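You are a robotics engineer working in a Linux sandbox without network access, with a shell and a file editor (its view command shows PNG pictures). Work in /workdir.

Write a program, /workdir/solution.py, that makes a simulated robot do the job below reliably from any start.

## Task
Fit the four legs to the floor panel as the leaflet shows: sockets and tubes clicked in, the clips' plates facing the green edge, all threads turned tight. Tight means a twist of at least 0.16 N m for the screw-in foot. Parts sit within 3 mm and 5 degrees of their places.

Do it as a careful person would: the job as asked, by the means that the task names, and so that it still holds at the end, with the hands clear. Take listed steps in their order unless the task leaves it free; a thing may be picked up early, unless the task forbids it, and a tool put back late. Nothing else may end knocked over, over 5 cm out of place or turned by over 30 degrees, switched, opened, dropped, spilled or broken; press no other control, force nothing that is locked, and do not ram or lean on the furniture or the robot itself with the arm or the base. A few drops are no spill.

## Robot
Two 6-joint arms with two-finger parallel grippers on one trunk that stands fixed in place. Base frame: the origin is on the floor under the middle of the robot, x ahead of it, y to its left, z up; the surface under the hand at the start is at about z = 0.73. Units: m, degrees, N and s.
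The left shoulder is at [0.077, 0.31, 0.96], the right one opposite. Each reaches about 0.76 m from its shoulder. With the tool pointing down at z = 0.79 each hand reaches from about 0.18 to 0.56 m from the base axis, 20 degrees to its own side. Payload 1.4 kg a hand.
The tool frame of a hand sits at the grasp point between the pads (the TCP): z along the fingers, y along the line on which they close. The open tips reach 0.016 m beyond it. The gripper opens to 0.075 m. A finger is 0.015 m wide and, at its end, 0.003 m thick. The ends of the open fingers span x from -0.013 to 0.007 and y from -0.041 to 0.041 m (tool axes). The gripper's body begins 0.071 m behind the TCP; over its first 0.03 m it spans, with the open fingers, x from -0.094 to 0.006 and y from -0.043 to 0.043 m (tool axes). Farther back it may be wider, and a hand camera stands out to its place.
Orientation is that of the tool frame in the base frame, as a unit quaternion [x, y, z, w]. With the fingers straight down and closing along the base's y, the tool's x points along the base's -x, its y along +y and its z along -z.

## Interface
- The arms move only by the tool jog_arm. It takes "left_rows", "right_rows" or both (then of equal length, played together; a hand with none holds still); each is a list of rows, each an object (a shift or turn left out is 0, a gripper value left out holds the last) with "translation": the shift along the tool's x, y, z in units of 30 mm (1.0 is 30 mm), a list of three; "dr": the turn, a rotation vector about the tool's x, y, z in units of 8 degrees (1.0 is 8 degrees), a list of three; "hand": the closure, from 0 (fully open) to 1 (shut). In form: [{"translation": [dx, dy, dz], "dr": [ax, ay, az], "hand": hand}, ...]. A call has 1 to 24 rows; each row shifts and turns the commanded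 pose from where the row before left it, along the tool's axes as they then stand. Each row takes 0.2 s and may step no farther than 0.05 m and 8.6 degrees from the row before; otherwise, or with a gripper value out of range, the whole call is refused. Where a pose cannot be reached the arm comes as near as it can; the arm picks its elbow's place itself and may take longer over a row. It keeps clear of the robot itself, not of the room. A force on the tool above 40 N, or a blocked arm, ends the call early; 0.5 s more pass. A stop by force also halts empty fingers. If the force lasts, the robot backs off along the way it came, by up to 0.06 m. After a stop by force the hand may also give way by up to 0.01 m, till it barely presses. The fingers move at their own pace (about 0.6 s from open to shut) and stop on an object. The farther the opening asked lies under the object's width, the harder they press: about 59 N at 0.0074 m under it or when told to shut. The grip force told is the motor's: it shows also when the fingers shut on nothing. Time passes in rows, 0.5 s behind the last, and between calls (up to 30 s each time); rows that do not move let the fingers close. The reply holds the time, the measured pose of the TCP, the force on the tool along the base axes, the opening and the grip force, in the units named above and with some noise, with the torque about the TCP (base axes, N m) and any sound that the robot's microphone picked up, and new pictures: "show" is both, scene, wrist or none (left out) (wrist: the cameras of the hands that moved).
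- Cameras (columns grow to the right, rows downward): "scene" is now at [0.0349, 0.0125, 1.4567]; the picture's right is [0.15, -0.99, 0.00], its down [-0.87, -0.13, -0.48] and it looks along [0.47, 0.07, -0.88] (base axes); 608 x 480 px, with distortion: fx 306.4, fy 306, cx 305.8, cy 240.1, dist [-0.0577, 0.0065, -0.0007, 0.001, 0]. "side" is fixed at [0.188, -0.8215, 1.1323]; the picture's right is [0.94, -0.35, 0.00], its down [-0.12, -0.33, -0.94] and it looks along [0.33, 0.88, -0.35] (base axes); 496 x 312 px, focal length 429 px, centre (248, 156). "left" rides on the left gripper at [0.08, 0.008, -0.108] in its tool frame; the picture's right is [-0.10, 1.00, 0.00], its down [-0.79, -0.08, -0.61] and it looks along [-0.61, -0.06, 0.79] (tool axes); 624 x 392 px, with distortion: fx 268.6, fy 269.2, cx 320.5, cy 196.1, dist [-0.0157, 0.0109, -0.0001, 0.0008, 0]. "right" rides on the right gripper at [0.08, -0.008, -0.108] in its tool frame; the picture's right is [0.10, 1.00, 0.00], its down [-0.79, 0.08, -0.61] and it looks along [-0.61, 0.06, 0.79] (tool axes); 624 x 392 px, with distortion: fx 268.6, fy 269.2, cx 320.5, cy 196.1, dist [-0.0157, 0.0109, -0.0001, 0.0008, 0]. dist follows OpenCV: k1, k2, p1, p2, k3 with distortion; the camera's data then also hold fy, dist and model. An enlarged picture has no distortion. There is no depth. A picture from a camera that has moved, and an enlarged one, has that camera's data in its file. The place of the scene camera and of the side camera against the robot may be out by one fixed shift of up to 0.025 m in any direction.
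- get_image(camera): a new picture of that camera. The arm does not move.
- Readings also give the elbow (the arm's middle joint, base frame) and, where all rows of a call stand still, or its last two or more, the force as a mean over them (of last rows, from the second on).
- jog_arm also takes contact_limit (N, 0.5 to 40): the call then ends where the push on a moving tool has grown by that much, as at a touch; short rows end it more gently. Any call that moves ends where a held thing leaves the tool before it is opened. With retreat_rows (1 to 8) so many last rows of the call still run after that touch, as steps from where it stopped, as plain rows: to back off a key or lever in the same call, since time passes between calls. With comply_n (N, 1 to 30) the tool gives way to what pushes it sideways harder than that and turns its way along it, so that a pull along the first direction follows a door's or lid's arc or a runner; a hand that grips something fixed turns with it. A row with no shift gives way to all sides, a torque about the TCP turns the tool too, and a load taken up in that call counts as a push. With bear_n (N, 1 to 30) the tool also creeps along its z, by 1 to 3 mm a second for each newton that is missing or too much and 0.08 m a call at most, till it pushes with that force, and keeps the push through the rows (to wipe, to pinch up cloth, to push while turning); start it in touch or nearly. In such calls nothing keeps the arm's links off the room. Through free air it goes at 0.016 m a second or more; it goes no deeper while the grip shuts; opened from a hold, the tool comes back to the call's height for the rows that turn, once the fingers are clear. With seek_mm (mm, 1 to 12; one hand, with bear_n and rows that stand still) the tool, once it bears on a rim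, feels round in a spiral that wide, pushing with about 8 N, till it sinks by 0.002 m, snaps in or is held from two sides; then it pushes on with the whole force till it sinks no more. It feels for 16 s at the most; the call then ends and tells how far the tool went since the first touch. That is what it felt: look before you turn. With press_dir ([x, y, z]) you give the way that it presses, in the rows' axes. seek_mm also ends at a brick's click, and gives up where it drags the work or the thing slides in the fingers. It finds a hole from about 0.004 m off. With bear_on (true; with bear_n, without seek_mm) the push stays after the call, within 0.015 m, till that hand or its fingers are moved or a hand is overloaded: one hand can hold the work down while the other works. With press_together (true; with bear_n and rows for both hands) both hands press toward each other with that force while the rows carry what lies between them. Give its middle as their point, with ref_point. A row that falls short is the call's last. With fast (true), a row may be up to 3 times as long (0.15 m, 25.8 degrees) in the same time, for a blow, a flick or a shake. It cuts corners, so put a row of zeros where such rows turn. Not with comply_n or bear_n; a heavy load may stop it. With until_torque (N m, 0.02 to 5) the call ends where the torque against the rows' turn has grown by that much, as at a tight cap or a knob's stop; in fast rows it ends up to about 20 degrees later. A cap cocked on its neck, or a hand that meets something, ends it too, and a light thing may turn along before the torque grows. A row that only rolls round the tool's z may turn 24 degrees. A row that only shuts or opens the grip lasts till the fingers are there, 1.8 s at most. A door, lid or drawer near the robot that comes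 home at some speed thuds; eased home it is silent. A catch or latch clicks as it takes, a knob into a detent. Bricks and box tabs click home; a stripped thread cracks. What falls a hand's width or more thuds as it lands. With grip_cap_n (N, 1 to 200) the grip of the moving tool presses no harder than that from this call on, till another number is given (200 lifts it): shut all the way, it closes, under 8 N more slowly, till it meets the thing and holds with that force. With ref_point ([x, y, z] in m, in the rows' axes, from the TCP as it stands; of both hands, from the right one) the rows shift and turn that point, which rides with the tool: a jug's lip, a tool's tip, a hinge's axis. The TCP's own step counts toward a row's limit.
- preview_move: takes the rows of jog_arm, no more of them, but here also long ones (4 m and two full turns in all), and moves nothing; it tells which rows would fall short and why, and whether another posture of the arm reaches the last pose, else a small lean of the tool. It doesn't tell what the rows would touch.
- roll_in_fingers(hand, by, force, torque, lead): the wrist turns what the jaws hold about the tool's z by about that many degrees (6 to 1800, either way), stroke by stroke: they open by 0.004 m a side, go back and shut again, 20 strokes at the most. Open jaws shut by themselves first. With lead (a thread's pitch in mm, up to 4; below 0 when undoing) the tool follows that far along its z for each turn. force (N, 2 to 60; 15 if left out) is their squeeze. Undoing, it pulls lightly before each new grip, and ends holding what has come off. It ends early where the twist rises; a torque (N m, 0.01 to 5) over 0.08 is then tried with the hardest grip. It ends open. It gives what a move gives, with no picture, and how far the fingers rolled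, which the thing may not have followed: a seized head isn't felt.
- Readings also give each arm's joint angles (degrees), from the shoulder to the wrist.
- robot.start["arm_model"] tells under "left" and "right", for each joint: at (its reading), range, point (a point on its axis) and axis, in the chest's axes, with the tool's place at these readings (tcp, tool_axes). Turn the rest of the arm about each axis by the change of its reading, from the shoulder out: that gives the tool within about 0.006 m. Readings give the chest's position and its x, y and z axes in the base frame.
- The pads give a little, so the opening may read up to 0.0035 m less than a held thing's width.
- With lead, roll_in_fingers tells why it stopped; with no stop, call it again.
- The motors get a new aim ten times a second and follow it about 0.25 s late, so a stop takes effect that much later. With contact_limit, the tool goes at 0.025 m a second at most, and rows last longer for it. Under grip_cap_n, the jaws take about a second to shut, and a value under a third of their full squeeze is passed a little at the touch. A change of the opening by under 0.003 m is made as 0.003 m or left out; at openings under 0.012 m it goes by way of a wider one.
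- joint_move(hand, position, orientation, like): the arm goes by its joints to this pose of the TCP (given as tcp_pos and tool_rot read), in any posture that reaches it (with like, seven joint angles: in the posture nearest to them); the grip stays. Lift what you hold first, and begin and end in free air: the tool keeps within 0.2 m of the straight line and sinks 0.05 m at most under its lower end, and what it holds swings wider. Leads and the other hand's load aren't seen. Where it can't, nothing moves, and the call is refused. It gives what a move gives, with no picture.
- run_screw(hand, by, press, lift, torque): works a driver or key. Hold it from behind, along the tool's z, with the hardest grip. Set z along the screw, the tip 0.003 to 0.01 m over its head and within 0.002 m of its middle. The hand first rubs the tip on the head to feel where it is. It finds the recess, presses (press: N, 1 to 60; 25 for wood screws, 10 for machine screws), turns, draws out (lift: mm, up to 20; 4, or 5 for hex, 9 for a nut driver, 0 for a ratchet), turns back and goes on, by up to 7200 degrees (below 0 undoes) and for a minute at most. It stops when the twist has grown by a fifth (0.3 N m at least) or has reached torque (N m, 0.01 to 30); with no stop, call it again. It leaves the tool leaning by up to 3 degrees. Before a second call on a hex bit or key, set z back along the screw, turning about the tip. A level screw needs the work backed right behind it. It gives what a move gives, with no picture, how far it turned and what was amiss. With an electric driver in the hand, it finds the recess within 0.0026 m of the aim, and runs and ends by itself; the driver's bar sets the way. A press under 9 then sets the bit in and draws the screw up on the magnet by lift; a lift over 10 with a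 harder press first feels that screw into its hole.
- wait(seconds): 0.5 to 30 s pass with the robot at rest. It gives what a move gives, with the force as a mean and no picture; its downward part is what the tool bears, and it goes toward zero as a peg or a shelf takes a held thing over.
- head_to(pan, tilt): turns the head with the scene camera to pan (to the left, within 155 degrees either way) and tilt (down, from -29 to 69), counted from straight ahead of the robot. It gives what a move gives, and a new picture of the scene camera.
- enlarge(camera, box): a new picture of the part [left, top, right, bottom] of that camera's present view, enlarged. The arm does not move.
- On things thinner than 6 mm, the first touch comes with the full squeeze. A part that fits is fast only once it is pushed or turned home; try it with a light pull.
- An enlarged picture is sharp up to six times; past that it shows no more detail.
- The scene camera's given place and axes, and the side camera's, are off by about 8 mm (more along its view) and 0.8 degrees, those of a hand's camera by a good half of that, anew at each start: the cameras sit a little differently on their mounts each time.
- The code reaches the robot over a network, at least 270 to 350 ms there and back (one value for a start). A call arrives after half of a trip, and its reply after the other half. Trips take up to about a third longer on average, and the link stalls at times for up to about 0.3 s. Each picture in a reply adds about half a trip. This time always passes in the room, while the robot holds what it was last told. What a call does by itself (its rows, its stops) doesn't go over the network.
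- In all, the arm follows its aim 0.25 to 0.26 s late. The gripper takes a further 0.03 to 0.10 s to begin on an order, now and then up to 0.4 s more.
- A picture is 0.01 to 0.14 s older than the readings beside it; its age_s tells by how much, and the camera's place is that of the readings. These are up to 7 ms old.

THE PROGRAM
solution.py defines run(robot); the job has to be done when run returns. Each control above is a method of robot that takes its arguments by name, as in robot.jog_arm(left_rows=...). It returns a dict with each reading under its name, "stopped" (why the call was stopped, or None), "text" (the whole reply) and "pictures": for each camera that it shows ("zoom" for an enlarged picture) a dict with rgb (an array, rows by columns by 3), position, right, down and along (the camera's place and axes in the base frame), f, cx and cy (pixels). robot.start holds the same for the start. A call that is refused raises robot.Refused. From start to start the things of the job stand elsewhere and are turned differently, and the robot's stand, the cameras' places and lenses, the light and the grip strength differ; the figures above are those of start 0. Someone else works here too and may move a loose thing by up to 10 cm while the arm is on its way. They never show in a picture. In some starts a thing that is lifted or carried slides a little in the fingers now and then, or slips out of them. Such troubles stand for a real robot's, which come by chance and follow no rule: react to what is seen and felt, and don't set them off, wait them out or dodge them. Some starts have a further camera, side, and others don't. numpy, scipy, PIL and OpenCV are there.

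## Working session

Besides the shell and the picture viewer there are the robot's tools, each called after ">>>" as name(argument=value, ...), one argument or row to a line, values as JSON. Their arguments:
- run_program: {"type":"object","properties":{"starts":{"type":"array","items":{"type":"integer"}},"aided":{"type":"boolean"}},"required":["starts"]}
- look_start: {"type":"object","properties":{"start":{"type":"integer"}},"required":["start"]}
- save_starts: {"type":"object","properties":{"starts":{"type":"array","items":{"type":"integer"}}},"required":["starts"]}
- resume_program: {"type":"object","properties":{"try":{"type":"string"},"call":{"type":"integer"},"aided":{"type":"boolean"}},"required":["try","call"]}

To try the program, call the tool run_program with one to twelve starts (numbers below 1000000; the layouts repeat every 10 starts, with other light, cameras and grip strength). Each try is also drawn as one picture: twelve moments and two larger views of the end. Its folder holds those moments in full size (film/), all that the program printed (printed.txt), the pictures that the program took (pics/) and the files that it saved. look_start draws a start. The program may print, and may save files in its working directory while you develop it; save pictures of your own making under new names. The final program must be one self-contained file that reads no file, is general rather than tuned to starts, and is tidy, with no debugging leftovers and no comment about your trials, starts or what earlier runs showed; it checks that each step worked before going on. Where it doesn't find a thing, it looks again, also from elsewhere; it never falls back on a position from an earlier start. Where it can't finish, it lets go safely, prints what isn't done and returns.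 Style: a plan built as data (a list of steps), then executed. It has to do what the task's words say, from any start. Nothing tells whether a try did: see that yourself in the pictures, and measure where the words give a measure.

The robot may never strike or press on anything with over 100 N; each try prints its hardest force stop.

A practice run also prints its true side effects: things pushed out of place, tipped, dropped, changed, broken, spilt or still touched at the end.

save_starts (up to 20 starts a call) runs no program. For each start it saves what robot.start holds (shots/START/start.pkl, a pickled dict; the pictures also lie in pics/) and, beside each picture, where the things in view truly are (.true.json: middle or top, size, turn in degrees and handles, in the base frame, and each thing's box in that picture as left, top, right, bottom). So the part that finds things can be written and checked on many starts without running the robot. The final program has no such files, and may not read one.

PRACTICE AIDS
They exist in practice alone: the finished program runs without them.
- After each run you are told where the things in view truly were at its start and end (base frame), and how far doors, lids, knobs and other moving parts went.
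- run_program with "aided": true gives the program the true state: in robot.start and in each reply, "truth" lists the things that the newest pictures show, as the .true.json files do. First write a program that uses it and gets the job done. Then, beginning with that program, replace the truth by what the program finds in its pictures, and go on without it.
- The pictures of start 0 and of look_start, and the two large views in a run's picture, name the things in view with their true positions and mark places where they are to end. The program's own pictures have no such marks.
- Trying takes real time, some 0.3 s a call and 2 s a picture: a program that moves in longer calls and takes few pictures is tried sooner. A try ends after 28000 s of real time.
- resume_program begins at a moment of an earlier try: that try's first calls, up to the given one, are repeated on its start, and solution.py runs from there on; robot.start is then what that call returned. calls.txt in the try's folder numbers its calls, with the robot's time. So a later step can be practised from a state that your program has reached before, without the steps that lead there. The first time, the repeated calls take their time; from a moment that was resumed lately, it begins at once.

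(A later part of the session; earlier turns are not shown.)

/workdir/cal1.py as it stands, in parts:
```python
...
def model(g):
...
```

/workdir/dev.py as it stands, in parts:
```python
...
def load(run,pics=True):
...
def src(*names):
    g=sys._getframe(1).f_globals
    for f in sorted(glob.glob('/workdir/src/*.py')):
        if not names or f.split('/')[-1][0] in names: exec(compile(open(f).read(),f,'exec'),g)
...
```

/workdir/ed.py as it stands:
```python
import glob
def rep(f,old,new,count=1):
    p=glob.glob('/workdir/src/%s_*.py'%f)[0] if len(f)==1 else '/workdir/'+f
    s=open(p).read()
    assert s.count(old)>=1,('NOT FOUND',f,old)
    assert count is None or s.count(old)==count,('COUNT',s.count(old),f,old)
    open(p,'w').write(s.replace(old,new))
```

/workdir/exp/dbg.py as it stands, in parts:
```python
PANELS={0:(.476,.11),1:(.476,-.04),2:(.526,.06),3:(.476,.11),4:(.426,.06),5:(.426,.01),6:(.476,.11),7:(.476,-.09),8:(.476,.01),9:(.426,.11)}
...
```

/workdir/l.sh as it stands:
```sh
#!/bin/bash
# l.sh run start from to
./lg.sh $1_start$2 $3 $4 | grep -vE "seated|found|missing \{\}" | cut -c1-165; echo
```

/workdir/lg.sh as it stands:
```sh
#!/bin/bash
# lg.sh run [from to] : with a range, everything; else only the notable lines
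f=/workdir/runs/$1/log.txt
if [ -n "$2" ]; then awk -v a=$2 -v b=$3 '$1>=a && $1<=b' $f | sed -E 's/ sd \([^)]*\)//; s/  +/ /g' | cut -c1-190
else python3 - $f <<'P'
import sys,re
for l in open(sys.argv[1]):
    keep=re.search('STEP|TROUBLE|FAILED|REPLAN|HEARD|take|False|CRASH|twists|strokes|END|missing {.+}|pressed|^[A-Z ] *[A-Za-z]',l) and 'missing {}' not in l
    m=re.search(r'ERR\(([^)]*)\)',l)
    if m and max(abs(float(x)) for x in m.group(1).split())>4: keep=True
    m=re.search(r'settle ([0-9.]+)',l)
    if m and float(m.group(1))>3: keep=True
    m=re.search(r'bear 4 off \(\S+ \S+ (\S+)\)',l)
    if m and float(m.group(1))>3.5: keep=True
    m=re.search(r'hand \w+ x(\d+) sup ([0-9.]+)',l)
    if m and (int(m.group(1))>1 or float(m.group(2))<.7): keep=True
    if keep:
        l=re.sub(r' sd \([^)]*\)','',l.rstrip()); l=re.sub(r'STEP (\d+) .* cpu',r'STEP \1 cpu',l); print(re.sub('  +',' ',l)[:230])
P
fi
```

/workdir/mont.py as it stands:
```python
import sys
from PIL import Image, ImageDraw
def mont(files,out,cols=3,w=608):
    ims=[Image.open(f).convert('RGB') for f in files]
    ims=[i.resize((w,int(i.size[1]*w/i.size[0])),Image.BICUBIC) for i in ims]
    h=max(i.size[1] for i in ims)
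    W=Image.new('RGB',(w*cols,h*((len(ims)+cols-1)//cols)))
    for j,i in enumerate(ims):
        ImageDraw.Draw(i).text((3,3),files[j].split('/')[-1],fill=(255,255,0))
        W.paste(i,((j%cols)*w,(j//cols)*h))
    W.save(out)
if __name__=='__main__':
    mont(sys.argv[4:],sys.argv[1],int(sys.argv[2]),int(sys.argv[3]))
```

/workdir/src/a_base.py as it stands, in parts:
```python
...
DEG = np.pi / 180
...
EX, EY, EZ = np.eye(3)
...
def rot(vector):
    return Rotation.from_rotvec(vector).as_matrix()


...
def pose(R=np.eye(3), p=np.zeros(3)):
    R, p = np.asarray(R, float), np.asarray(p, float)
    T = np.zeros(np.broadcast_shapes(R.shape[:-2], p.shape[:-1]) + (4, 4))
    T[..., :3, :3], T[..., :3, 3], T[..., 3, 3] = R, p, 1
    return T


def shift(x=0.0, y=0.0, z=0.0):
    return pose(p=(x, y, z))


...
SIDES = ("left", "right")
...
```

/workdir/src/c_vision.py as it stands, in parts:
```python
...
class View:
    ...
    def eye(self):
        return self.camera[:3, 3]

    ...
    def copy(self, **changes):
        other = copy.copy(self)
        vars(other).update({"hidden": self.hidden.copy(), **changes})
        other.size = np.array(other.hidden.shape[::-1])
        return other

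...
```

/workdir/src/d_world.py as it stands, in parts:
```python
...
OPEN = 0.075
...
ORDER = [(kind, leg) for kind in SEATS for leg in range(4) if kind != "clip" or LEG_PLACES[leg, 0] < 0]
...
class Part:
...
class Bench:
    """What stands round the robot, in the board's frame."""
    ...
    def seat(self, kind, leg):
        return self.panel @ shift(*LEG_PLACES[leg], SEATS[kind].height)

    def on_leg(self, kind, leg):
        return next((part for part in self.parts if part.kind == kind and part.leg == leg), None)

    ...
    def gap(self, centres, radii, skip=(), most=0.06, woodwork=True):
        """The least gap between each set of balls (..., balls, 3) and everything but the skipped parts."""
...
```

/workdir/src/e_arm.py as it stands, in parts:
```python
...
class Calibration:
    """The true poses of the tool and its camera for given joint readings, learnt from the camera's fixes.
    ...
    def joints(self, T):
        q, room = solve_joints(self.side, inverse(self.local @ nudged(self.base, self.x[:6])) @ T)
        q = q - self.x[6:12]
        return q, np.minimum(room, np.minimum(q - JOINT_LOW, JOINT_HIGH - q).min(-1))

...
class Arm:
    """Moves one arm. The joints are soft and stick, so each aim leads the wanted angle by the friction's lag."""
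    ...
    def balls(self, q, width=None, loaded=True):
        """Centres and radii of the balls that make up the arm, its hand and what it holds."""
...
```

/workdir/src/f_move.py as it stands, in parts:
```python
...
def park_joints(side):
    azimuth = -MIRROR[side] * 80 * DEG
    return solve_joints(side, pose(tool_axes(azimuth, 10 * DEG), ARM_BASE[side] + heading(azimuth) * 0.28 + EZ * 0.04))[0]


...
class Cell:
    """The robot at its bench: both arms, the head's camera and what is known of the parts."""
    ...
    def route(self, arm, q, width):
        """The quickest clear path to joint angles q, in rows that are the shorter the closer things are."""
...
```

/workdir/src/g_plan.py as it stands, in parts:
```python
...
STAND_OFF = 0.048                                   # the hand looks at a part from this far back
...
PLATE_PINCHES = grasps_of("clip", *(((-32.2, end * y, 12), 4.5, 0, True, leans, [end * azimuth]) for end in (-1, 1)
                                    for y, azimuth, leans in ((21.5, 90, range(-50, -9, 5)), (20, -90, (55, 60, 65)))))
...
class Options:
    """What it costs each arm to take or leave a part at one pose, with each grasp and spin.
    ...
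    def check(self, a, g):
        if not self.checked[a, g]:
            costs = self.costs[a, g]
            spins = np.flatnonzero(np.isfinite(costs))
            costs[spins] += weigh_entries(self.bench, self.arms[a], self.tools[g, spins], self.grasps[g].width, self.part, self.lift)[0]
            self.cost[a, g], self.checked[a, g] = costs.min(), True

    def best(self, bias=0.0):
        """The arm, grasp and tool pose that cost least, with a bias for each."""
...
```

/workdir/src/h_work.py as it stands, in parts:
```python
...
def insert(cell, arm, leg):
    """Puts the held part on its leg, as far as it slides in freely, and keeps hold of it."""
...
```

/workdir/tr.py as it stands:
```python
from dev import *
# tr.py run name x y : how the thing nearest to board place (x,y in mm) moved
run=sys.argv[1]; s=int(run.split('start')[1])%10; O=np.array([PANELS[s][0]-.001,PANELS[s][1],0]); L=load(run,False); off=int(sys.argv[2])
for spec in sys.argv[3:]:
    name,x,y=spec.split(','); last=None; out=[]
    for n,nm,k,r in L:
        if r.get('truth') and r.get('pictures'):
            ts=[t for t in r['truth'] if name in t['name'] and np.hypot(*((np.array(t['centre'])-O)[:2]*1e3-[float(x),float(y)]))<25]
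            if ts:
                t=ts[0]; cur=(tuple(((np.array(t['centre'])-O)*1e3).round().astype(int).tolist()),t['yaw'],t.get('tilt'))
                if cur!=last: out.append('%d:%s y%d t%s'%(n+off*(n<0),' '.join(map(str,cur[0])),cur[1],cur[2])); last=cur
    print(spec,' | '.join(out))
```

```bash
cd /workdir && export OMP_NUM_THREADS=1 OPENBLAS_NUM_THREADS=1 && cat dev.py | head -40; cat > ck.py <<'E'
from dev import *
src('a','b','c','d','e','f','g','h','i')
def restore(run,n):
    d=pickle.load(open('/workdir/runs/%s/ck/%d.pkl'%(run,n),'rb'))
    c=Cell.__new__(Cell); c.robot=None; c.arms={}; parts=[Part(**p) for p in d['parts']]; c.head_frame=d['head']; c.random=d['random']
    for s,(a,m) in d['arms'].items():
        A=Arm.__new__(Arm); A.adrift=99; A.__dict__.update(a); A.robot=None; A.model=Calibration.__new__(Calibration); A.model.__dict__.update(m); A.held=None if a['held'] is None else parts[a['held']]; c.arms[s]=A
    c.bench=Bench.__new__(Bench); c.bench.__dict__.update(d['bench']); c.bench.parts=parts
    return c
E
cat > /tmp/q2.py <<'E'
import sys; sys.path.insert(0,'/workdir')
from ck import *
c=restore('025_start59',865); bench=c.bench; part=bench.on_leg('clip',2)
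now,home=(Options(bench,'clip',place,PLATE_PINCHES,list(c.arms.values()),part,seated=True) for place in (part.pose,bench.seat('clip',2)))
for a in range(2):
  for g in range(len(PLATE_PINCHES)): now.check(a,g)
print(now.cost.round(1))
arm,grasp,tool=now.best()
q,room=arm.model.joints(tool@shift(0,0,-STAND_OFF)); print(arm.side,q/DEG,room/DEG, arm.width,arm.goal/DEG)
for w in (0.075,0.04,0.0125):
    cen,rad=arm.balls(q,w); print(w,bench.gap(cen,rad))
    try: print(len(c.route(arm,q,w)))
    except Trouble as e: print(e)
E
python /tmp/q2.py
```

```text
import pickle, glob, json, numpy as np, cv2, sys
np.set_printoptions(precision=4,suppress=True,linewidth=200)
def load(run,pics=True):
    if not run.startswith('runs/'): run='runs/'+run
    f=open(run+'/log.pkl','rb'); out=[]
    while True:
        try: n,name,k,r=pickle.load(f)
        except Exception: break
        if pics:
            for p in r['pictures'].values(): p['rgb']=cv2.imdecode(p['rgb'],1)
        out.append((n,name,k,r))
    return out
def dec(p):
    return dict(p,rgb=cv2.imdecode(p['rgb'],1)) if p['rgb'].ndim<3 else p
def save(name,rgb): cv2.imwrite('v/'+name+'.png',np.ascontiguousarray(rgb[...,::-1]) if rgb.ndim==3 else rgb)
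def grid(ims,cols,w=None):
    ims=[np.dstack([i]*3) if i.ndim==2 else i for i in ims]
    if w: ims=[cv2.resize(i,(w,int(i.shape[0]*w/i.shape[1])),interpolation=cv2.INTER_AREA if i.shape[1]>w else cv2.INTER_CUBIC) for i in ims]
    h=max(i.shape[0] for i in ims); w=max(i.shape[1] for i in ims)
    W=np.zeros((h*((len(ims)+cols-1)//cols),w*cols,3),np.uint8)
    for j,i in enumerate(ims): W[(j//cols)*h:(j//cols)*h+i.shape[0],(j%cols)*w:(j%cols)*w+i.shape[1]]=i
    return W
PANELS={0:(.476,.11),1:(.476,-.04),2:(.526,.06),3:(.476,.11),4:(.426,.06),5:(.426,.01),6:(.476,.11),7:(.476,-.09),8:(.476,.01),9:(.426,.11)}
def truth(s):
    th={}
    for f in glob.glob(f'/workdir/shots/{s%20}/pics/*.true.json'):
        for t in json.load(open(f))['things']: th[(t['name'],tuple(t['centre']))]=t
    return [t for k,t in sorted(th.items())]
def src(*names):
    g=sys._getframe(1).f_globals
    for f in sorted(glob.glob('/workdir/src/*.py')):
        if not names or f.split('/')[-1][0] in names: exec(compile(open(f).read(),f,'exec'),g)
def draw(view,shape,T,im=None,col=None):
    g=sys._getframe(1).f_globals
    if im is None: im=(255*np.minimum(view.rgb/255.,1)**.6).astype(np.uint8)
    P,t,K=shape.edges(g['apply'](g['inverse'](T),view.eye)); uv=view.project(g['apply'](T,P)); ok=view.shows(uv)
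    for (u,v),k in zip(uv[ok],K[ok]): cv2.circle(im,(int(u*8),int(v*8)),6,col or [(255,0,0),(0,255,0),(255,255,0),(255,0,255)][k],-1,cv2.LINE_AA,3)
    return im
def scene_views(run):
    g=sys._getframe(1).f_globals; View=g['View']
[[inf inf inf inf inf inf inf 5.4 inf inf inf inf inf inf inf inf inf inf inf inf inf inf inf inf]
 [inf inf inf inf inf inf inf inf inf inf 6.7 inf inf inf inf inf inf inf inf inf inf inf inf inf]]
left [-56.5289  60.2192  48.3462  85.3165  -7.9957  38.4549] 2.683455647788186 0.0604 [80.      2.2137 96.8885 70.8979  0.      0.    ]
0.075 0.007000000789761544
no clear way for the left arm
0.04 0.0060000006258487705
no clear way for the left arm
0.0125 0.011250001020729542
29
```

```bash
cd /workdir && export OMP_NUM_THREADS=1 OPENBLAS_NUM_THREADS=1 && python - <<'E'
from ed import rep
rep('f','''            arm.model.local = np.eye(4)
        path =''','''            arm.model.local = np.eye(4)
        if opening is not None and opening < arm.width - 0.01 and self.bench.gap(*arm.balls(arm.q, opening)) > 0.01:
            arm.grasp(opening)
        path =''')
E
cat > pinch.py <<'E'
from ck import *
import types
def fake(s):
    base=shift(-PANELS[s][0]+.001,-PANELS[s][1],0); c=Cell.__new__(Cell); c.arms={}
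    for side in SIDES:
        a=Arm.__new__(Arm); a.side=side; a.model=Calibration(side,base,np.eye(4)); a.held=None; a.width=OPEN; a.q=park_joints(side); a.goal=a.q.copy(); c.arms[side]=a
    c.bench=Bench(base); c.bench.parts=[Part(k,c.bench.seat(k,l),'fitted',l) for k,l in ORDER]; c.random=np.random.default_rng(0)
    return c
if __name__=='__main__':
  print(len(PLATE_PINCHES))
  for s in (0,1,2,4,5,7,8,9):
    c=fake(s); bench=c.bench; out=[]
    for leg in (2,3):
        part=bench.on_leg('clip',leg)
        for ask in (-25,-15,-6,6,15,25):
            part.pose=bench.seat('clip',leg)@pose(rot(EZ*ask*DEG))
            now,home=(Options(bench,'clip',place,PLATE_PINCHES,list(c.arms.values()),part,seated=True) for place in (part.pose,bench.seat('clip',leg)))
            for a in range(2):
                for g in range(len(PLATE_PINCHES)): now.check(a,g); home.check(a,g)
            ok=np.isfinite(now.cost); routes=0
            for a,g in zip(*np.nonzero(ok)):
                arm=now.arms[a]; q,room=arm.model.joints(now.tools[g,0]@shift(0,0,-STAND_OFF))
                try: c.route(arm,q,.0125); routes+=1
                except Trouble: pass
            out.append('%d/%d/%d:%.0f'%(ok.sum(),routes,(ok&np.isfinite(home.cost)).sum(),now.cost.min()))
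        part.pose=bench.seat('clip',leg); out.append('|')
    print(s,' '.join(out))
E
python pinch.py
```

```text
24
0 9/9/2:2 6/6/2:2 5/5/2:5 8/8/2:7 12/12/2:2 15/15/2:2 | 19/19/11:2 18/18/11:2 12/12/11:2 13/13/12:2 13/13/12:1 13/13/9:1 |
1 7/7/3:2 9/9/9:1 13/13/13:1 14/14/13:2 17/17/11:2 19/19/11:2 | 18/18/10:2 15/15/11:2 12/12/11:2 3/3/3:4 5/5/2:4 7/7/2:2 |
2 6/6/2:2 5/5/2:2 3/3/2:7 10/10/10:2 13/13/10:2 15/15/9:2 | 18/18/10:2 17/17/11:2 14/14/13:2 12/12/12:2 11/11/11:2 5/4/2:7 |
4 7/7/2:2 5/5/2:5 3/3/3:2 12/12/4:1 15/15/4:2 18/18/4:2 | 19/18/11:2 18/18/11:2 13/13/12:2 13/13/13:1 12/12/12:1 9/9/4:1 |
5 7/7/3:1 4/4/4:1 9/8/9:1 14/14/13:1 17/17/13:2 18/18/11:2 | 19/19/11:2 17/17/12:2 14/14/13:1 12/12/12:1 4/4/4:1 9/9/4:1 |
7 9/9/5:1 13/13/12:1 13/13/12:2 12/12/11:2 18/18/11:2 19/19/11:2 | 16/16/2:2 13/13/2:2 10/10/2:5 3/3/2:7 5/5/2:2 9/9/2:2 |
8 6/6/2:2 5/5/3:3 10/9/10:2 13/13/12:2 17/17/12:2 18/18/10:2 | 19/19/11:2 17/16/12:2 14/14/13:2 12/12/12:1 3/3/3:2 8/8/3:2 |
9 10/10/3:2 7/7/3:2 3/3/3:2 2/2/2:7 13/13/2:2 16/16/2:2 | 19/19/11:2 18/18/11:2 12/12/11:2 12/12/11:2 13/13/11:1 13/13/8:1 |
```

```bash
cd /workdir && ./l.sh 025 51 632 660 | cut -c1-180; ./l.sh 025 51 752 850 | cut -c1-180; ls runs/025_start51/dbg | awk -F_ '$1>=630' | tr '\n' ' '
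```

```text
 635 1274 twists 45:9 105:6 135:4 194:6 225:7 285:2 315:0 375:-10 405:-2 465:2 494:-1 555:2 585:-1 645:-2 675:-4 735:3 765:-2 825:-1 855:3 915:-5 945:6 965:-1 975:2 
 635 1274 STEP 14 screw in the foot of leg 3 till it is tight cpu 32 rss 273
 635 1274 move cost 10 to leg
 635 1274 take foot (-154.7 -372.6 757.5) t0 right h9 lean 0
 639 1286 fix r OK x1 0.89/182 0.57/12 surprise (0.7 -0.1 0.9|0.1 -0.2 -0.2) panel (-0.2 -1.0) 0.2
 640 1286 sight foot False x32 sup 0.06/120 o0.05 c0.07 slide 0.0 moved (0.0 0.0 0.0|0.0 0.0 0.0) ERR(-39.7 53.4 -0.5) tilt 0.1/180
 640 1286 REPLAN
 640 1286 move cost 10 to leg
 640 1286 take foot (-43.1 -294.1 757.6) t1 right h9 lean 0
 641 1296 fix r OK x1 0.97/143 0.35/24 surprise (1.1 -0.4 0.4|0.1 -0.1 -0.4) panel (-0.4 -1.0) 0.2
 642 1296 sight foot True x1 sup 0.83/119 o0.89 c0.75 slide 1.6 moved (-0.1 0.4 -0.1|1.1 1.4 0.0) ERR(-0.1 0.3 -0.6) tilt 0.7/0
 645 1301 settle 3.1 in 2 q3 94
 648 1306 shut w 0.0469 off (-1.5 -0.7 -0.1|0.1 -0.3 -0.0)
 651 1312 hand foot x1 sup 0.83/91 o0.78 c0.85 moved (-1.7 0.5 0.6|0.7 -1.3 -0.0) w 0.0469 ERR(0.4 0.7 -2.9) tilt 1.6/1
 651 1312 fix r OK x2 0.84/267 0.97/76 surprise (0.2 -0.5 0.8|0.2 -0.1 -0.0) panel (-1.7 1.2) -1.6
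 656 1320 settle 0.9 in 4 q3 78
 658 1321 hand foot x1 sup 0.83/91 o0.76 c0.87 moved (-0.0 -0.1 0.1|0.1 -0.2 0.0) w 0.0469 ERR(-0.2 -0.9 -1.8) tilt 1.2/0
 658 1321 fix r OK x1 0.84/256 0.97/75 surprise (0.5 1.0 -0.6|-0.2 -0.1 0.2) panel (-1.7 1.2) -1.5

 754 1535 twists 59:6 119:8 179:12 239:6 299:8 359:6 419:6 479:5 539:7 599:5 660:8 720:5 780:5 840:6 900:5 960:7 970:3 980:8 990:3 1000:5 1010:5 1020:3 1030:6 1040:4
 754 1535 STEP 15 screw in the foot of leg 4 till it is tight cpu 40 rss 273
 754 1535 move cost 17 to leg
 754 1535 take foot (-118.6 -424.6 757.4) t63 right h9 lean -60
 758 1548 fix r OK x1 0.89/158 0.00/0 surprise (0.2 -0.3 1.2|0.1 0.1 -0.1) panel (-1.7 1.2) -1.6
 759 1548 sight foot False x32 sup 0.42/126 o0.42 c0.41 slide 0.0 moved (-0.0 0.0 0.0|0.0 0.0 0.0) ERR(-3.6 1.4 -0.6) tilt 63.3/180
 759 1548 REPLAN
 759 1548 move cost 30 to (-10.0 3.7 781.2) t93
 759 1548 take foot (-122.9 -428.6 764.3) t155 right h-16 lean 120
 760 1559 fix r OK x1 0.82/77 0.00/0 surprise (2.2 -0.1 -0.2|-0.1 -0.1 -0.1) panel (-1.7 1.2) -1.6
 761 1559 sight foot True x1 sup 0.74/66 o0.72 c0.67 slide 1.8 moved (2.1 -0.3 0.7|-2.1 1.1 -0.6) ERR(-5.8 -2.9 7.1) tilt 156.8/180
 767 1570 shut w 0.0185 off (-1.1 -1.2 -1.1|0.4 -0.3 0.2)
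 771 1578 hand foot x1 sup 0.83/21 o0.83 c0.00 moved (1.0 0.5 -0.7|-0.9 -0.0 -1.5) w 0.0184 ERR(-0.8 -4.5 -4.1) tilt 93.4/117
 771 1578 fix r OK x1 0.97/65 0.88/40 surprise (-0.1 -2.8 1.5|-0.1 -0.2 0.1) panel (-1.7 1.3) -1.6
 774 1584 bear 1 off (1.5 -0.6 3.0) turn 0.5 F [0.1, -1.4, 7.5] 
 778 1591 move cost 17 to leg
 778 1591 take foot (-8.3 0.4 781.4) t93 left h9 lean -60
 783 1612 fix l OK x1 0.67/212 0.91/30 surprise (-0.5 3.1 1.4|0.4 -0.2 0.4) panel (-1.4 1.1) -1.5
 784 1612 sight foot False x32 sup 0.03/122 o0.00 c0.07 slide 0.0 moved (0.0 -0.0 -0.0|0.0 0.0 0.0) ERR(-33.3 -33.6 5.4) tilt 93.0/180
 784 1612 missing {'foot': 1}
 784 1612 twists 
 784 1612 TROUBLE Trouble('a foot is no longer where it was') stand_off < take < carry_out < bring < screw_in < f < execute
 800 1637 head 0 58 0.73/609 0.97/104 panel (-2.3 1.1) -1.5
 800 1637 STEP 15 screw in the foot of leg 4 till it is tight cpu 60 rss 330
 800 1637 move cost 11 to leg
 800 1637 take foot (11.4 33.5 774.7) t1 right h9 lean 20
 802 1654 fix r OK x1 0.91/103 0.94/33 surprise (-1.3 0.9 0.8|-0.1 -0.0 0.1) panel (-1.8 1.1) -1.5
 803 1654 sight foot False x32 sup 0.31/132 o0.31 c0.29 slide 0.0 moved (0.0 0.0 0.0|0.0 0.0 0.0) ERR(-13.6 -0.5 -1.3) tilt 0.7/180
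 803 1654 missing {'foot': 1}
 803 1654 twists 
 803 1654 TROUBLE Trouble('a foot is no longer where it was') stand_off < take < carry_out < bring < screw_in < f < execute
 818 1669 head 0 58 0.72/609 0.92/104 panel (-2.2 1.1) -1.5
 818 1669 STEP 15 screw in the foot of leg 4 till it is tight cpu 67 rss 333
 818 1669 move cost 32 to (-150.0 423.7 763.2) t93
 818 1669 take foot (23.0 33.2 779.2) t174 left h-16 lean -130
 820 1688 fix l FAILED x3 0.20/43 0.38/30 surprise (-15.5 7.0 -0.5|-0.9 0.3 -0.6) panel (-0.5 2.2) -1.6
 821 1688 sight foot True x1 sup 0.87/81 o0.86 c0.50 slide 0.0 moved (-0.1 2.0 -1.2|-2.6 3.2 -0.1) ERR(-2.1 1.3 2.1) tilt 178.5/180
 824 1694 settle 3.3 in 1 q3 99
 825 1696 shut w 0.0181 off (3.2 -0.9 -1.4|0.2 0.3 0.4)
 829 1705 hand foot x1 sup 0.97/61 o0.97 c0.50 moved (-1.8 0.3 1.0|0.3 2.1 -0.4) w 0.018 ERR(-1.0 -0.6 1.1) tilt 91.4/93
 829 1705 fix l OK x1 0.92/64 0.00/0 surprise (0.1 -0.9 2.5|0.0 0.1 0.1) panel (-2.2 1.1) -1.5
 832 1711 bear 1 off (0.8 -1.2 4.0) turn 1.1 F [-2.8, -0.5, 5.5] 
 836 1718 move cost 16 to leg
 836 1718 take foot (-149.4 418.6 763.4) t93 left h9 lean 50
 838 1726 fix l OK x1 0.64/94 0.00/0 surprise (1.8 -0.1 -8.0|-0.4 -0.9 0.1) panel (-2.2 1.1) -1.5
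 839 1726 sight foot True x32 sup 0.92/130 o0.94 c0.84 slide 2.2 moved (5.2 -1.4 -1.2|3.4 -0.3 -1.2) ERR(0.9 -1.7 0.3) tilt 89.6/90
 842 1732 settle 2.3 in 2 q3 95
 845 1737 shut w 0.0454 off (-0.2 0.8 0.0|0.0 -0.1 0.1)
 849 1746 hand foot x1 sup 0.81/70 o0.77 c0.86 moved (-1.2 0.0 2.0|-0.1 0.4 0.1) w 0.0454 ERR(0.1 -1.9 -1.5) tilt 1.8/2
 849 1746 fix l OK x1 0.88/225 0.95/42 surprise (-1.2 1.8 0.6|-0.1 -0.0 0.2) panel (-1.9 1.0) -1.5

0640_search.jpg 0640_sight.jpg 0642_sight.jpg 0651_fix.jpg 0651_hand.jpg 0658_hand.jpg 0669_sight.jpg 0759_search.jpg 0759_sight.jpg 0761_sight.jpg 0771_hand.jpg 0784_search.jpg 0784_sight.jpg 0800_search.jpg 0803_search.jpg 0803_sight.jpg 0818_search.jpg 0820_fix.jpg 0821_sight.jpg 0829_hand.jpg 0839_sight.jpg 0849_hand.jpg 0856_hand.jpg 0865_sight.jpg 0953_search.jpg 
```

```bash
cd /workdir && D=runs/025_start51/dbg; python mont.py v/a.png 3 620 $D/0640_search.jpg $D/0759_sight.jpg $D/0759_search.jpg $D/0761_sight.jpg $D/0784_search.jpg $D/0803_sight.jpg $D/0803_search.jpg $D/0821_sight.jpg $D/0771_hand.jpg; python tr.py 025_start51 0 foot,-155,-373 foot,-115,-426 foot,10,20
```

```text
foot,-155,-373 0:-154 -373 758 y86 t0
foot,-115,-426 639:-115 -426 758 y-14 t180
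foot,10,20 783:25 34 776 y-44 t180
```

View /workdir/v/a.png

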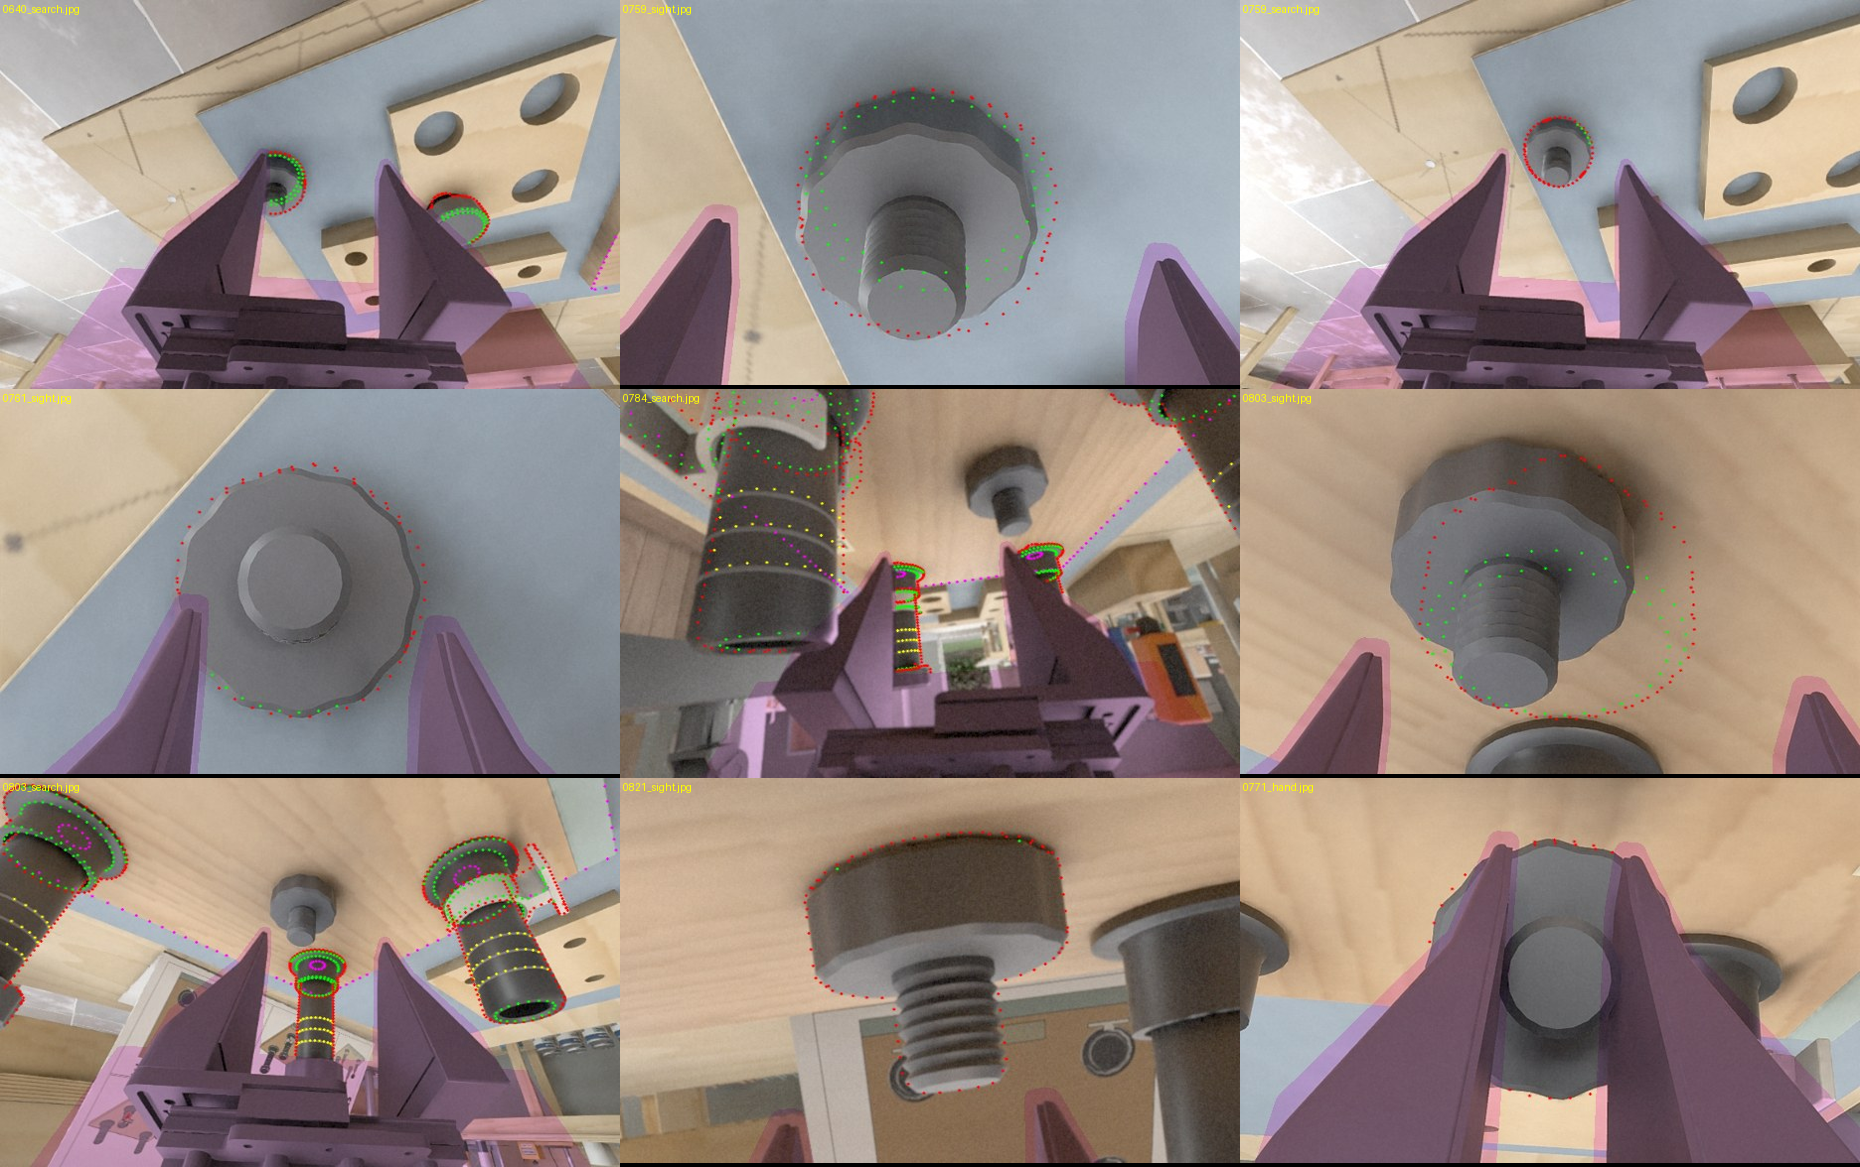

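```bash
cd /workdir && sed -n 1,400p src/b_shapes.py; cat exp/common.py
```

```text
def circle(radius, z, count=16):
    return heading(np.arange(count) * 2 * np.pi / count) * radius + EZ * z


def corners(xs, ys, zs):
    return np.array(list(itertools.product(xs, ys, zs)), float)


# --------------------------------------------------------------------------------------
# The kit. Places are in the board's frame: origin on the floor under the board's middle,
# the green edge toward -x. Figures in the tables are millimetres.
# --------------------------------------------------------------------------------------

TABLE_TOP, BOARD_TOP, PANEL_TOP = 0.730, 0.739, 0.757
TABLE = np.array([-215, 480, -590, 590, 730]) * MM                  # x from, to; y from, to; top
BOARD = np.array([-190.5, 190, -460, 460, 739]) * MM
PANEL = np.array([-133, 135, -150, 150, 757]) * MM
RACKS = np.array([[-130, 29.7, 215, 375, 753], [-147.3, -18, -325.2, -195.2, 753],
                  [37, 83.2, -412.4, -195.2, 765], [-45, 37, -412.4, -358.6, 765]]) * MM
LEG_PLACES = np.array([[85, -100], [85, 100], [-65, -100], [-65, 100]]) * MM
PANEL_HOLES = [(x, y, PANEL_TOP, 0.0075) for x, y in LEG_PLACES]    # x, y, top, radius
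RACK_HOLES = np.array([(x, y, 753, 8) for x in (-95, -5) for y in (250, 340)]
                      + [(x, y, 753, 17.2) for x in (-120, -45) for y in (-295, -225)]
                      + [(x, y, 765, 10.8) for x, y in ((60, -225), (60, -305), (60, -385), (-20, -385))]) * MM
PANEL_MARKS = [corners((-133, -114), (-150, 150), (739, 757)) * MM,     # the green edge and the label
               corners((-109, -88), (-36, 36), [757]) * MM]
OUTLINE, CREASE, STRIPE, WOOD_EDGE = range(4)


class Polygon:
    """Signed distance to a flat polygon, from a table."""
    CELL, REACH = 0.25 * MM, 0.11

    def __init__(self, points):
        size = int(2 * self.REACH / self.CELL) + 1
        inside = np.zeros((size, size), np.uint8)
        cv2.fillPoly(inside, [np.round((points + self.REACH) / self.CELL * 8).astype(np.int32)], 1, shift=3)
        out, within = (cv2.distanceTransform(m, cv2.DIST_L2, 5) for m in (1 - inside, inside))
        self.table = (out - np.maximum(within - 1, 0)) * np.float32(self.CELL)

    def __call__(self, a, b):
        i, j = (np.clip((v + self.REACH) / self.CELL + 0.5, 0, len(self.table) - 1).astype(np.int32) for v in (a, b))
        return np.maximum(self.table[j, i], np.maximum(abs(a), abs(b)) - self.REACH)


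class Shape:
    """A part's solid: convex pieces, a signed distance, and the edges that a camera sees."""
    dark, round = True, True
    carrier = None

    def mounted(self, carrier, height):
        """The same part at a height on another, which hides some of it."""
        other = copy.copy(self)
        other.carrier, other.lift = carrier, EZ * height
        return other

    def finish(self, pieces, more_points=()):
        self.pieces = pieces
        self.points = np.concatenate([*pieces, *more_points])
        self.middle = (self.points.min(0) + self.points.max(0)) / 2
        self.radius = norm(self.points - self.middle, axis=1).max()

    def edges(self, eye):
        """Points, tangents and kinds of the edges seen from the eye; outlines run with the part on their left."""
        points, tangents, kinds = self.all_edges(eye)
        toward = unit(eye - points)
        left = unit(np.cross(toward, tangents))
        steps = np.arange(1.5 * MM, 2 * self.radius, 1.5 * MM)
        steps = np.concatenate([steps, [0], -steps])[:, None]
        depths = [self.distance((points + left * d)[:, None] + steps * toward[:, None]) for d in (0.6 * MM, -0.6 * MM)]
        ahead = steps[:, 0] > 2.9 * MM
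        seen = np.maximum(*(d[:, ahead].min(1) for d in depths)) > -0.1 * MM
        if self.carrier:
            rays = (points + self.lift)[:, None] + np.arange(3 * MM, 0.1, 2 * MM)[:, None] * toward[:, None]
            seen &= self.carrier.distance(rays).min(1) > 0.5 * MM
        on_left, on_right = (d.min(1) < 0.1 * MM for d in depths)
        outline = on_left != on_right
        tangents = np.where((on_right & outline)[:, None], -tangents, tangents)
        facing = norm(np.cross(toward, tangents), axis=1) > 0.25
        keep = seen & facing & np.where(outline, kinds != STRIPE, kinds != OUTLINE)
        return points[keep], tangents[keep], np.where(outline, OUTLINE, kinds)[keep]


class Turned(Shape):
    """A part that is round about its z, from its profile of (radius, z, kind of edge)."""

    def __init__(self, profile, stripes=()):
        profile = np.array(profile, float)
        self.profile = profile[:, :2] * MM
        self.section = Polygon(np.concatenate([self.profile, self.profile[::-1] * [-1, 1]]))
        self.walls = [(a, b) for a, b in zip(self.profile, self.profile[1:]) if b[1] - a[1] > 1.9 * MM]
        rings = [(r * MM, z * MM, k) for r, z, k in list(profile) + [s + (STRIPE,) for s in stripes]]
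        rings = [(circle(r, z, int(r / (0.6 * MM))), k) for r, z, k in rings]
        self.ring_points = np.concatenate([p for p, _ in rings])
        self.ring_kinds = np.concatenate([[k] * len(p) for p, k in rings]).astype(int)
        self.finish([np.concatenate([circle(*a), circle(*b)]) for a, b in self.walls],
                    [circle(a[0], z) for a, b in self.walls for z in np.arange(a[1] + 0.012, b[1] - 0.004, 0.012)])

    def distance(self, p):
        return self.section(np.hypot(p[..., 0], p[..., 1]), p[..., 2])

    def all_edges(self, eye):
        points, tangents = [self.ring_points], [unit(np.cross(EZ, self.ring_points))]
        for (r, low), (r_high, high) in self.walls:
            if abs(r - r_high) < 1e-6 and norm(eye[:2]) > 1.5 * r:
                for sign in (-1, 1):
                    side = r * heading(np.arctan2(eye[1], eye[0]) + sign * np.arccos(r / norm(eye[:2])))
                    z = np.arange(low + 1.5 * MM, high - MM, 3 * MM)
                    points.append(side + z[:, None] * EZ)
                    tangents.append(np.tile(EZ, (len(z), 1)))
        points = np.concatenate(points)
        return points, np.concatenate(tangents), np.pad(self.ring_kinds, (0, len(points) - len(self.ring_kinds)))


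class Clip(Shape):
    """An open ring round z, with a neck and a plate toward -x."""
    dark, round = False, False

    def __init__(self, outer=21.2, inner=18.2, gap=26, neck=5, back=-30.5, front=-34.0, half=21, height=18):
        self.height = height * MM
        arc = np.linspace(gap * DEG, np.pi - neck / outer, 15)
        inside = np.linspace(np.pi, gap * DEG, 15)
        side = np.concatenate([heading(inside)[:, :2] * inner, heading(arc)[:, :2] * outer,
                               [[back, neck], [back, half], [front, half], [front, 0]]]) * MM
        plan = np.concatenate([side, side[-2:0:-1] * [1, -1]])
        self.section = Polygon(plan)
        points, tangents = [], []
        for a, b in zip(plan, np.roll(plan, -1, 0)):
            count = max(1, int(norm(b - a) / (3 * MM)))
            for t, z in itertools.product((np.arange(count) + 0.5) / count, (0, self.height)):
                points.append([*(a + t * (b - a)), z])
                tangents.append([*unit(b - a), 0])
        self.rims, self.rim_tangents = np.array(points), np.array(tangents)
        self.posts = np.array([[x, s * half] for x in (back, front) for s in (-1, 1)]) * MM
        self.outer = outer * MM
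        ring = np.linspace(gap * DEG, 2 * np.pi - gap * DEG, 11)
        pieces = [np.array([heading(a) * r + EZ * z for a in pair for r in (inner, outer) for z in (0, height)])
                  for pair in zip(ring, ring[1:])]
        pieces += [corners((back, -inner), (-neck, neck), (0, height)), corners((front, back), (-half, half), (0, height))]
        self.finish([piece * MM for piece in pieces])

    def distance(self, p):
        return np.maximum(self.section(p[..., 0], p[..., 1]), abs(p[..., 2] - self.height / 2) - self.height / 2)

    def all_edges(self, eye):
        sides = self.outer * heading(np.arctan2(eye[1], eye[0]) + np.array([-1, 1]) * 84 * DEG)
        posts = np.concatenate([self.posts, sides[self.section(sides[:, 0], sides[:, 1]) < MM, :2]])
        posts = np.array([[x, y, z] for x, y in posts for z in np.linspace(0.15, 0.85, 5) * self.height])
        near_rim = (self.rims[:, 2] > 0) == (eye[2] > 0)
        kinds = np.concatenate([np.where(near_rim, CREASE, OUTLINE), np.full(len(posts), OUTLINE)])
        return np.concatenate([self.rims, posts]), np.concatenate([self.rim_tangents, np.tile(EZ, (len(posts), 1))]), kinds


class Woodwork:
    """The upper edges of boards and the rims of their holes; they run with the wood on their left."""
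    dark = False

    def __init__(self, blocks, holes, mat=None):
        points, tangents = [], []
        for block, sign in [(b, 1) for b in blocks] + ([] if mat is None else [(mat, -1)]):
            x0, x1, y0, y1, z = block
            ring = np.array([[x0, y0, z], [x1, y0, z], [x1, y1, z], [x0, y1, z]])
            for a, b in zip(ring, np.roll(ring, -1, 0)):
                t = np.arange(4 * MM, norm(b - a) - 3 * MM, 10 * MM)
                points.append(a + t[:, None] * unit(b - a))
                tangents.append(np.tile(sign * unit(b - a), (len(t), 1)))
        for x, y, z, r in holes:
            points.append(circle(r, z, 14) + [x, y, 0])
            tangents.append(-np.cross(EZ, circle(1, 0, 14)))
        self.points, self.tangents = np.concatenate(points), np.concatenate(tangents)

    def edges(self, eye):
        return self.points, self.tangents, np.full(len(self.points), WOOD_EDGE)


SOCKET_PROFILE = [(6, -11, OUTLINE), (7.3, -9.7, OUTLINE), (7.3, 0, OUTLINE), (26, 0, OUTLINE), (27.9, 1.1, OUTLINE),
                  (28, 3.4, CREASE), (21.5, 4, CREASE), (20.5, 7, OUTLINE), (20.5, 26, CREASE), (17.7, 26, CREASE)]
SHAPES = {
    "socket": Turned(SOCKET_PROFILE + [(16.5, 4, OUTLINE)]),
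    "tube": Turned([(14, 0, OUTLINE), (16, 2, OUTLINE), (16, 93, OUTLINE), (14.5, 95, OUTLINE), (11.8, 95, CREASE),
                    (10.4, 93.5, OUTLINE), (10.4, 69.5, CREASE)], stripes=[(16, 60), (16, 70), (16, 80)]),
    "foot": Turned([(8, -22, OUTLINE), (9.7, -20, OUTLINE), (9.7, 0, OUTLINE), (22, 0, OUTLINE), (23.5, 1.5, OUTLINE),
                    (23.5, 14.5, OUTLINE), (22, 16, CREASE), (19.2, 16, OUTLINE), (19.2, 17, CREASE)]),
    "clip": Clip(),
}
END_FOR_END = pose(rot(EX * np.pi), 2 * SHAPES["tube"].middle)
LEG = Turned(SOCKET_PROFILE[3:] + [(16, 26, OUTLINE), (16, 97, OUTLINE), (14.5, 99, OUTLINE), (11.8, 99, CREASE),
                                   (10.4, 97.5, OUTLINE), (10.4, 73.5, CREASE)], stripes=[(16, 64), (16, 74), (16, 84)])
MOUNTED = {"socket": SHAPES["socket"], "tube": SHAPES["tube"].mounted(SHAPES["socket"], 0.004),
           "clip": SHAPES["clip"].mounted(LEG, 0.026), "foot": SHAPES["foot"].mounted(LEG, 0.104)}
FIXTURE_EDGES = Woodwork(RACKS, RACK_HOLES, BOARD)
PANEL_EDGES = Woodwork([PANEL], PANEL_HOLES)


def ground(points, panel=np.eye(4), slack=0.0, holes=False):
    """Height of the woodwork under points. With slack, its raised pieces count as that much smaller."""
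    height = np.full(points.shape[:-1], TABLE_TOP)
    for p, blocks, bores in ((points, (BOARD, *RACKS), RACK_HOLES), (apply(inverse(panel), points), [PANEL], PANEL_HOLES)):
        x, y = p[..., 0], p[..., 1]
        for x0, x1, y0, y1, top in blocks:
            height[(x > x0 + slack) & (x < x1 - slack) & (y > y0 + slack) & (y < y1 - slack)] = top
        for hole_x, hole_y, _, radius in bores if holes else ():
            height[np.hypot(x - hole_x, y - hole_y) < radius + slack] = BOARD_TOP
    return height


class Fingers:
    """The outline of the two fingers in the tool's frame, as the hand's camera sees it."""
    dark, round = True, False
    middle = np.zeros(3)
    EDGE = np.array([[-38.4, 0, -31.2], [-20.7, 0, -3.1], [-5.7, 0, 15.2], [4.9, 0, 15.3], [5.8, 1.5, 15.2],
                     [6.7, 2.2, 13.2], [7.3, 6.4, -13.5], [8.5, 12.7, -31.8]]) * MM

    def __init__(self, width):
        points, tangents = [], []
        for a, b in zip(self.EDGE, self.EDGE[1:]):
            count = max(2, int(norm(b - a) / (2 * MM)))
            points.append(a + EY * width / 2 + (np.arange(count)[:, None] + 0.5) / count * (b - a))
            tangents.append(np.tile(unit(a - b), (count, 1)))
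        points, tangents = np.concatenate(points), np.concatenate(tangents)
        self.points = np.concatenate([points, points * [1, -1, 1]])
        self.tangents = np.concatenate([tangents, tangents * [-1, 1, -1]])

    def edges(self, eye):
        return self.points, self.tangents, np.full(len(self.points), OUTLINE)
import resource, pickle, time, os, sys, traceback, re
np.set_printoptions(precision=4,suppress=True,linewidth=200)
START=int(os.getcwd().split('start')[-1]) if 'start' in os.getcwd() else 0
class Rec:
    """dev recorder"""
    def __init__(s, robot):
        s._r=robot; s.Refused=robot.Refused; s.start=robot.start; s.f=open('log.pkl','wb'); s.n=0; s.t=0; s.truth=None; s.last=None; s.pics={}
        s._save('start',{},robot.start)
    def _save(s,name,k,r):
        r=dict(r); s.t=r.get('time',s.t); s.last=r
        if r.get('truth') and r.get('pictures'): s.truth=r['truth']
        if not r.get('stopped'): r.pop('text',None)
        r['pictures']={c:dict(p,rgb=cv2.imencode('.jpg',p['rgb'],[cv2.IMWRITE_JPEG_QUALITY,95])[1]) for c,p in r.get('pictures',{}).items()}
        pickle.dump((s.n,name,k,r),s.f); s.f.flush()
    def note(s,tag,**k):
        pickle.dump((s.n,'note',{'tag':tag},dict(k,pictures={})),s.f); s.f.flush()
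    def __getattr__(s,name):
        def f(**k):
            s.n+=1
            r=getattr(s._r,name)(**k); s._save(name,k,r); return r
        return f
```

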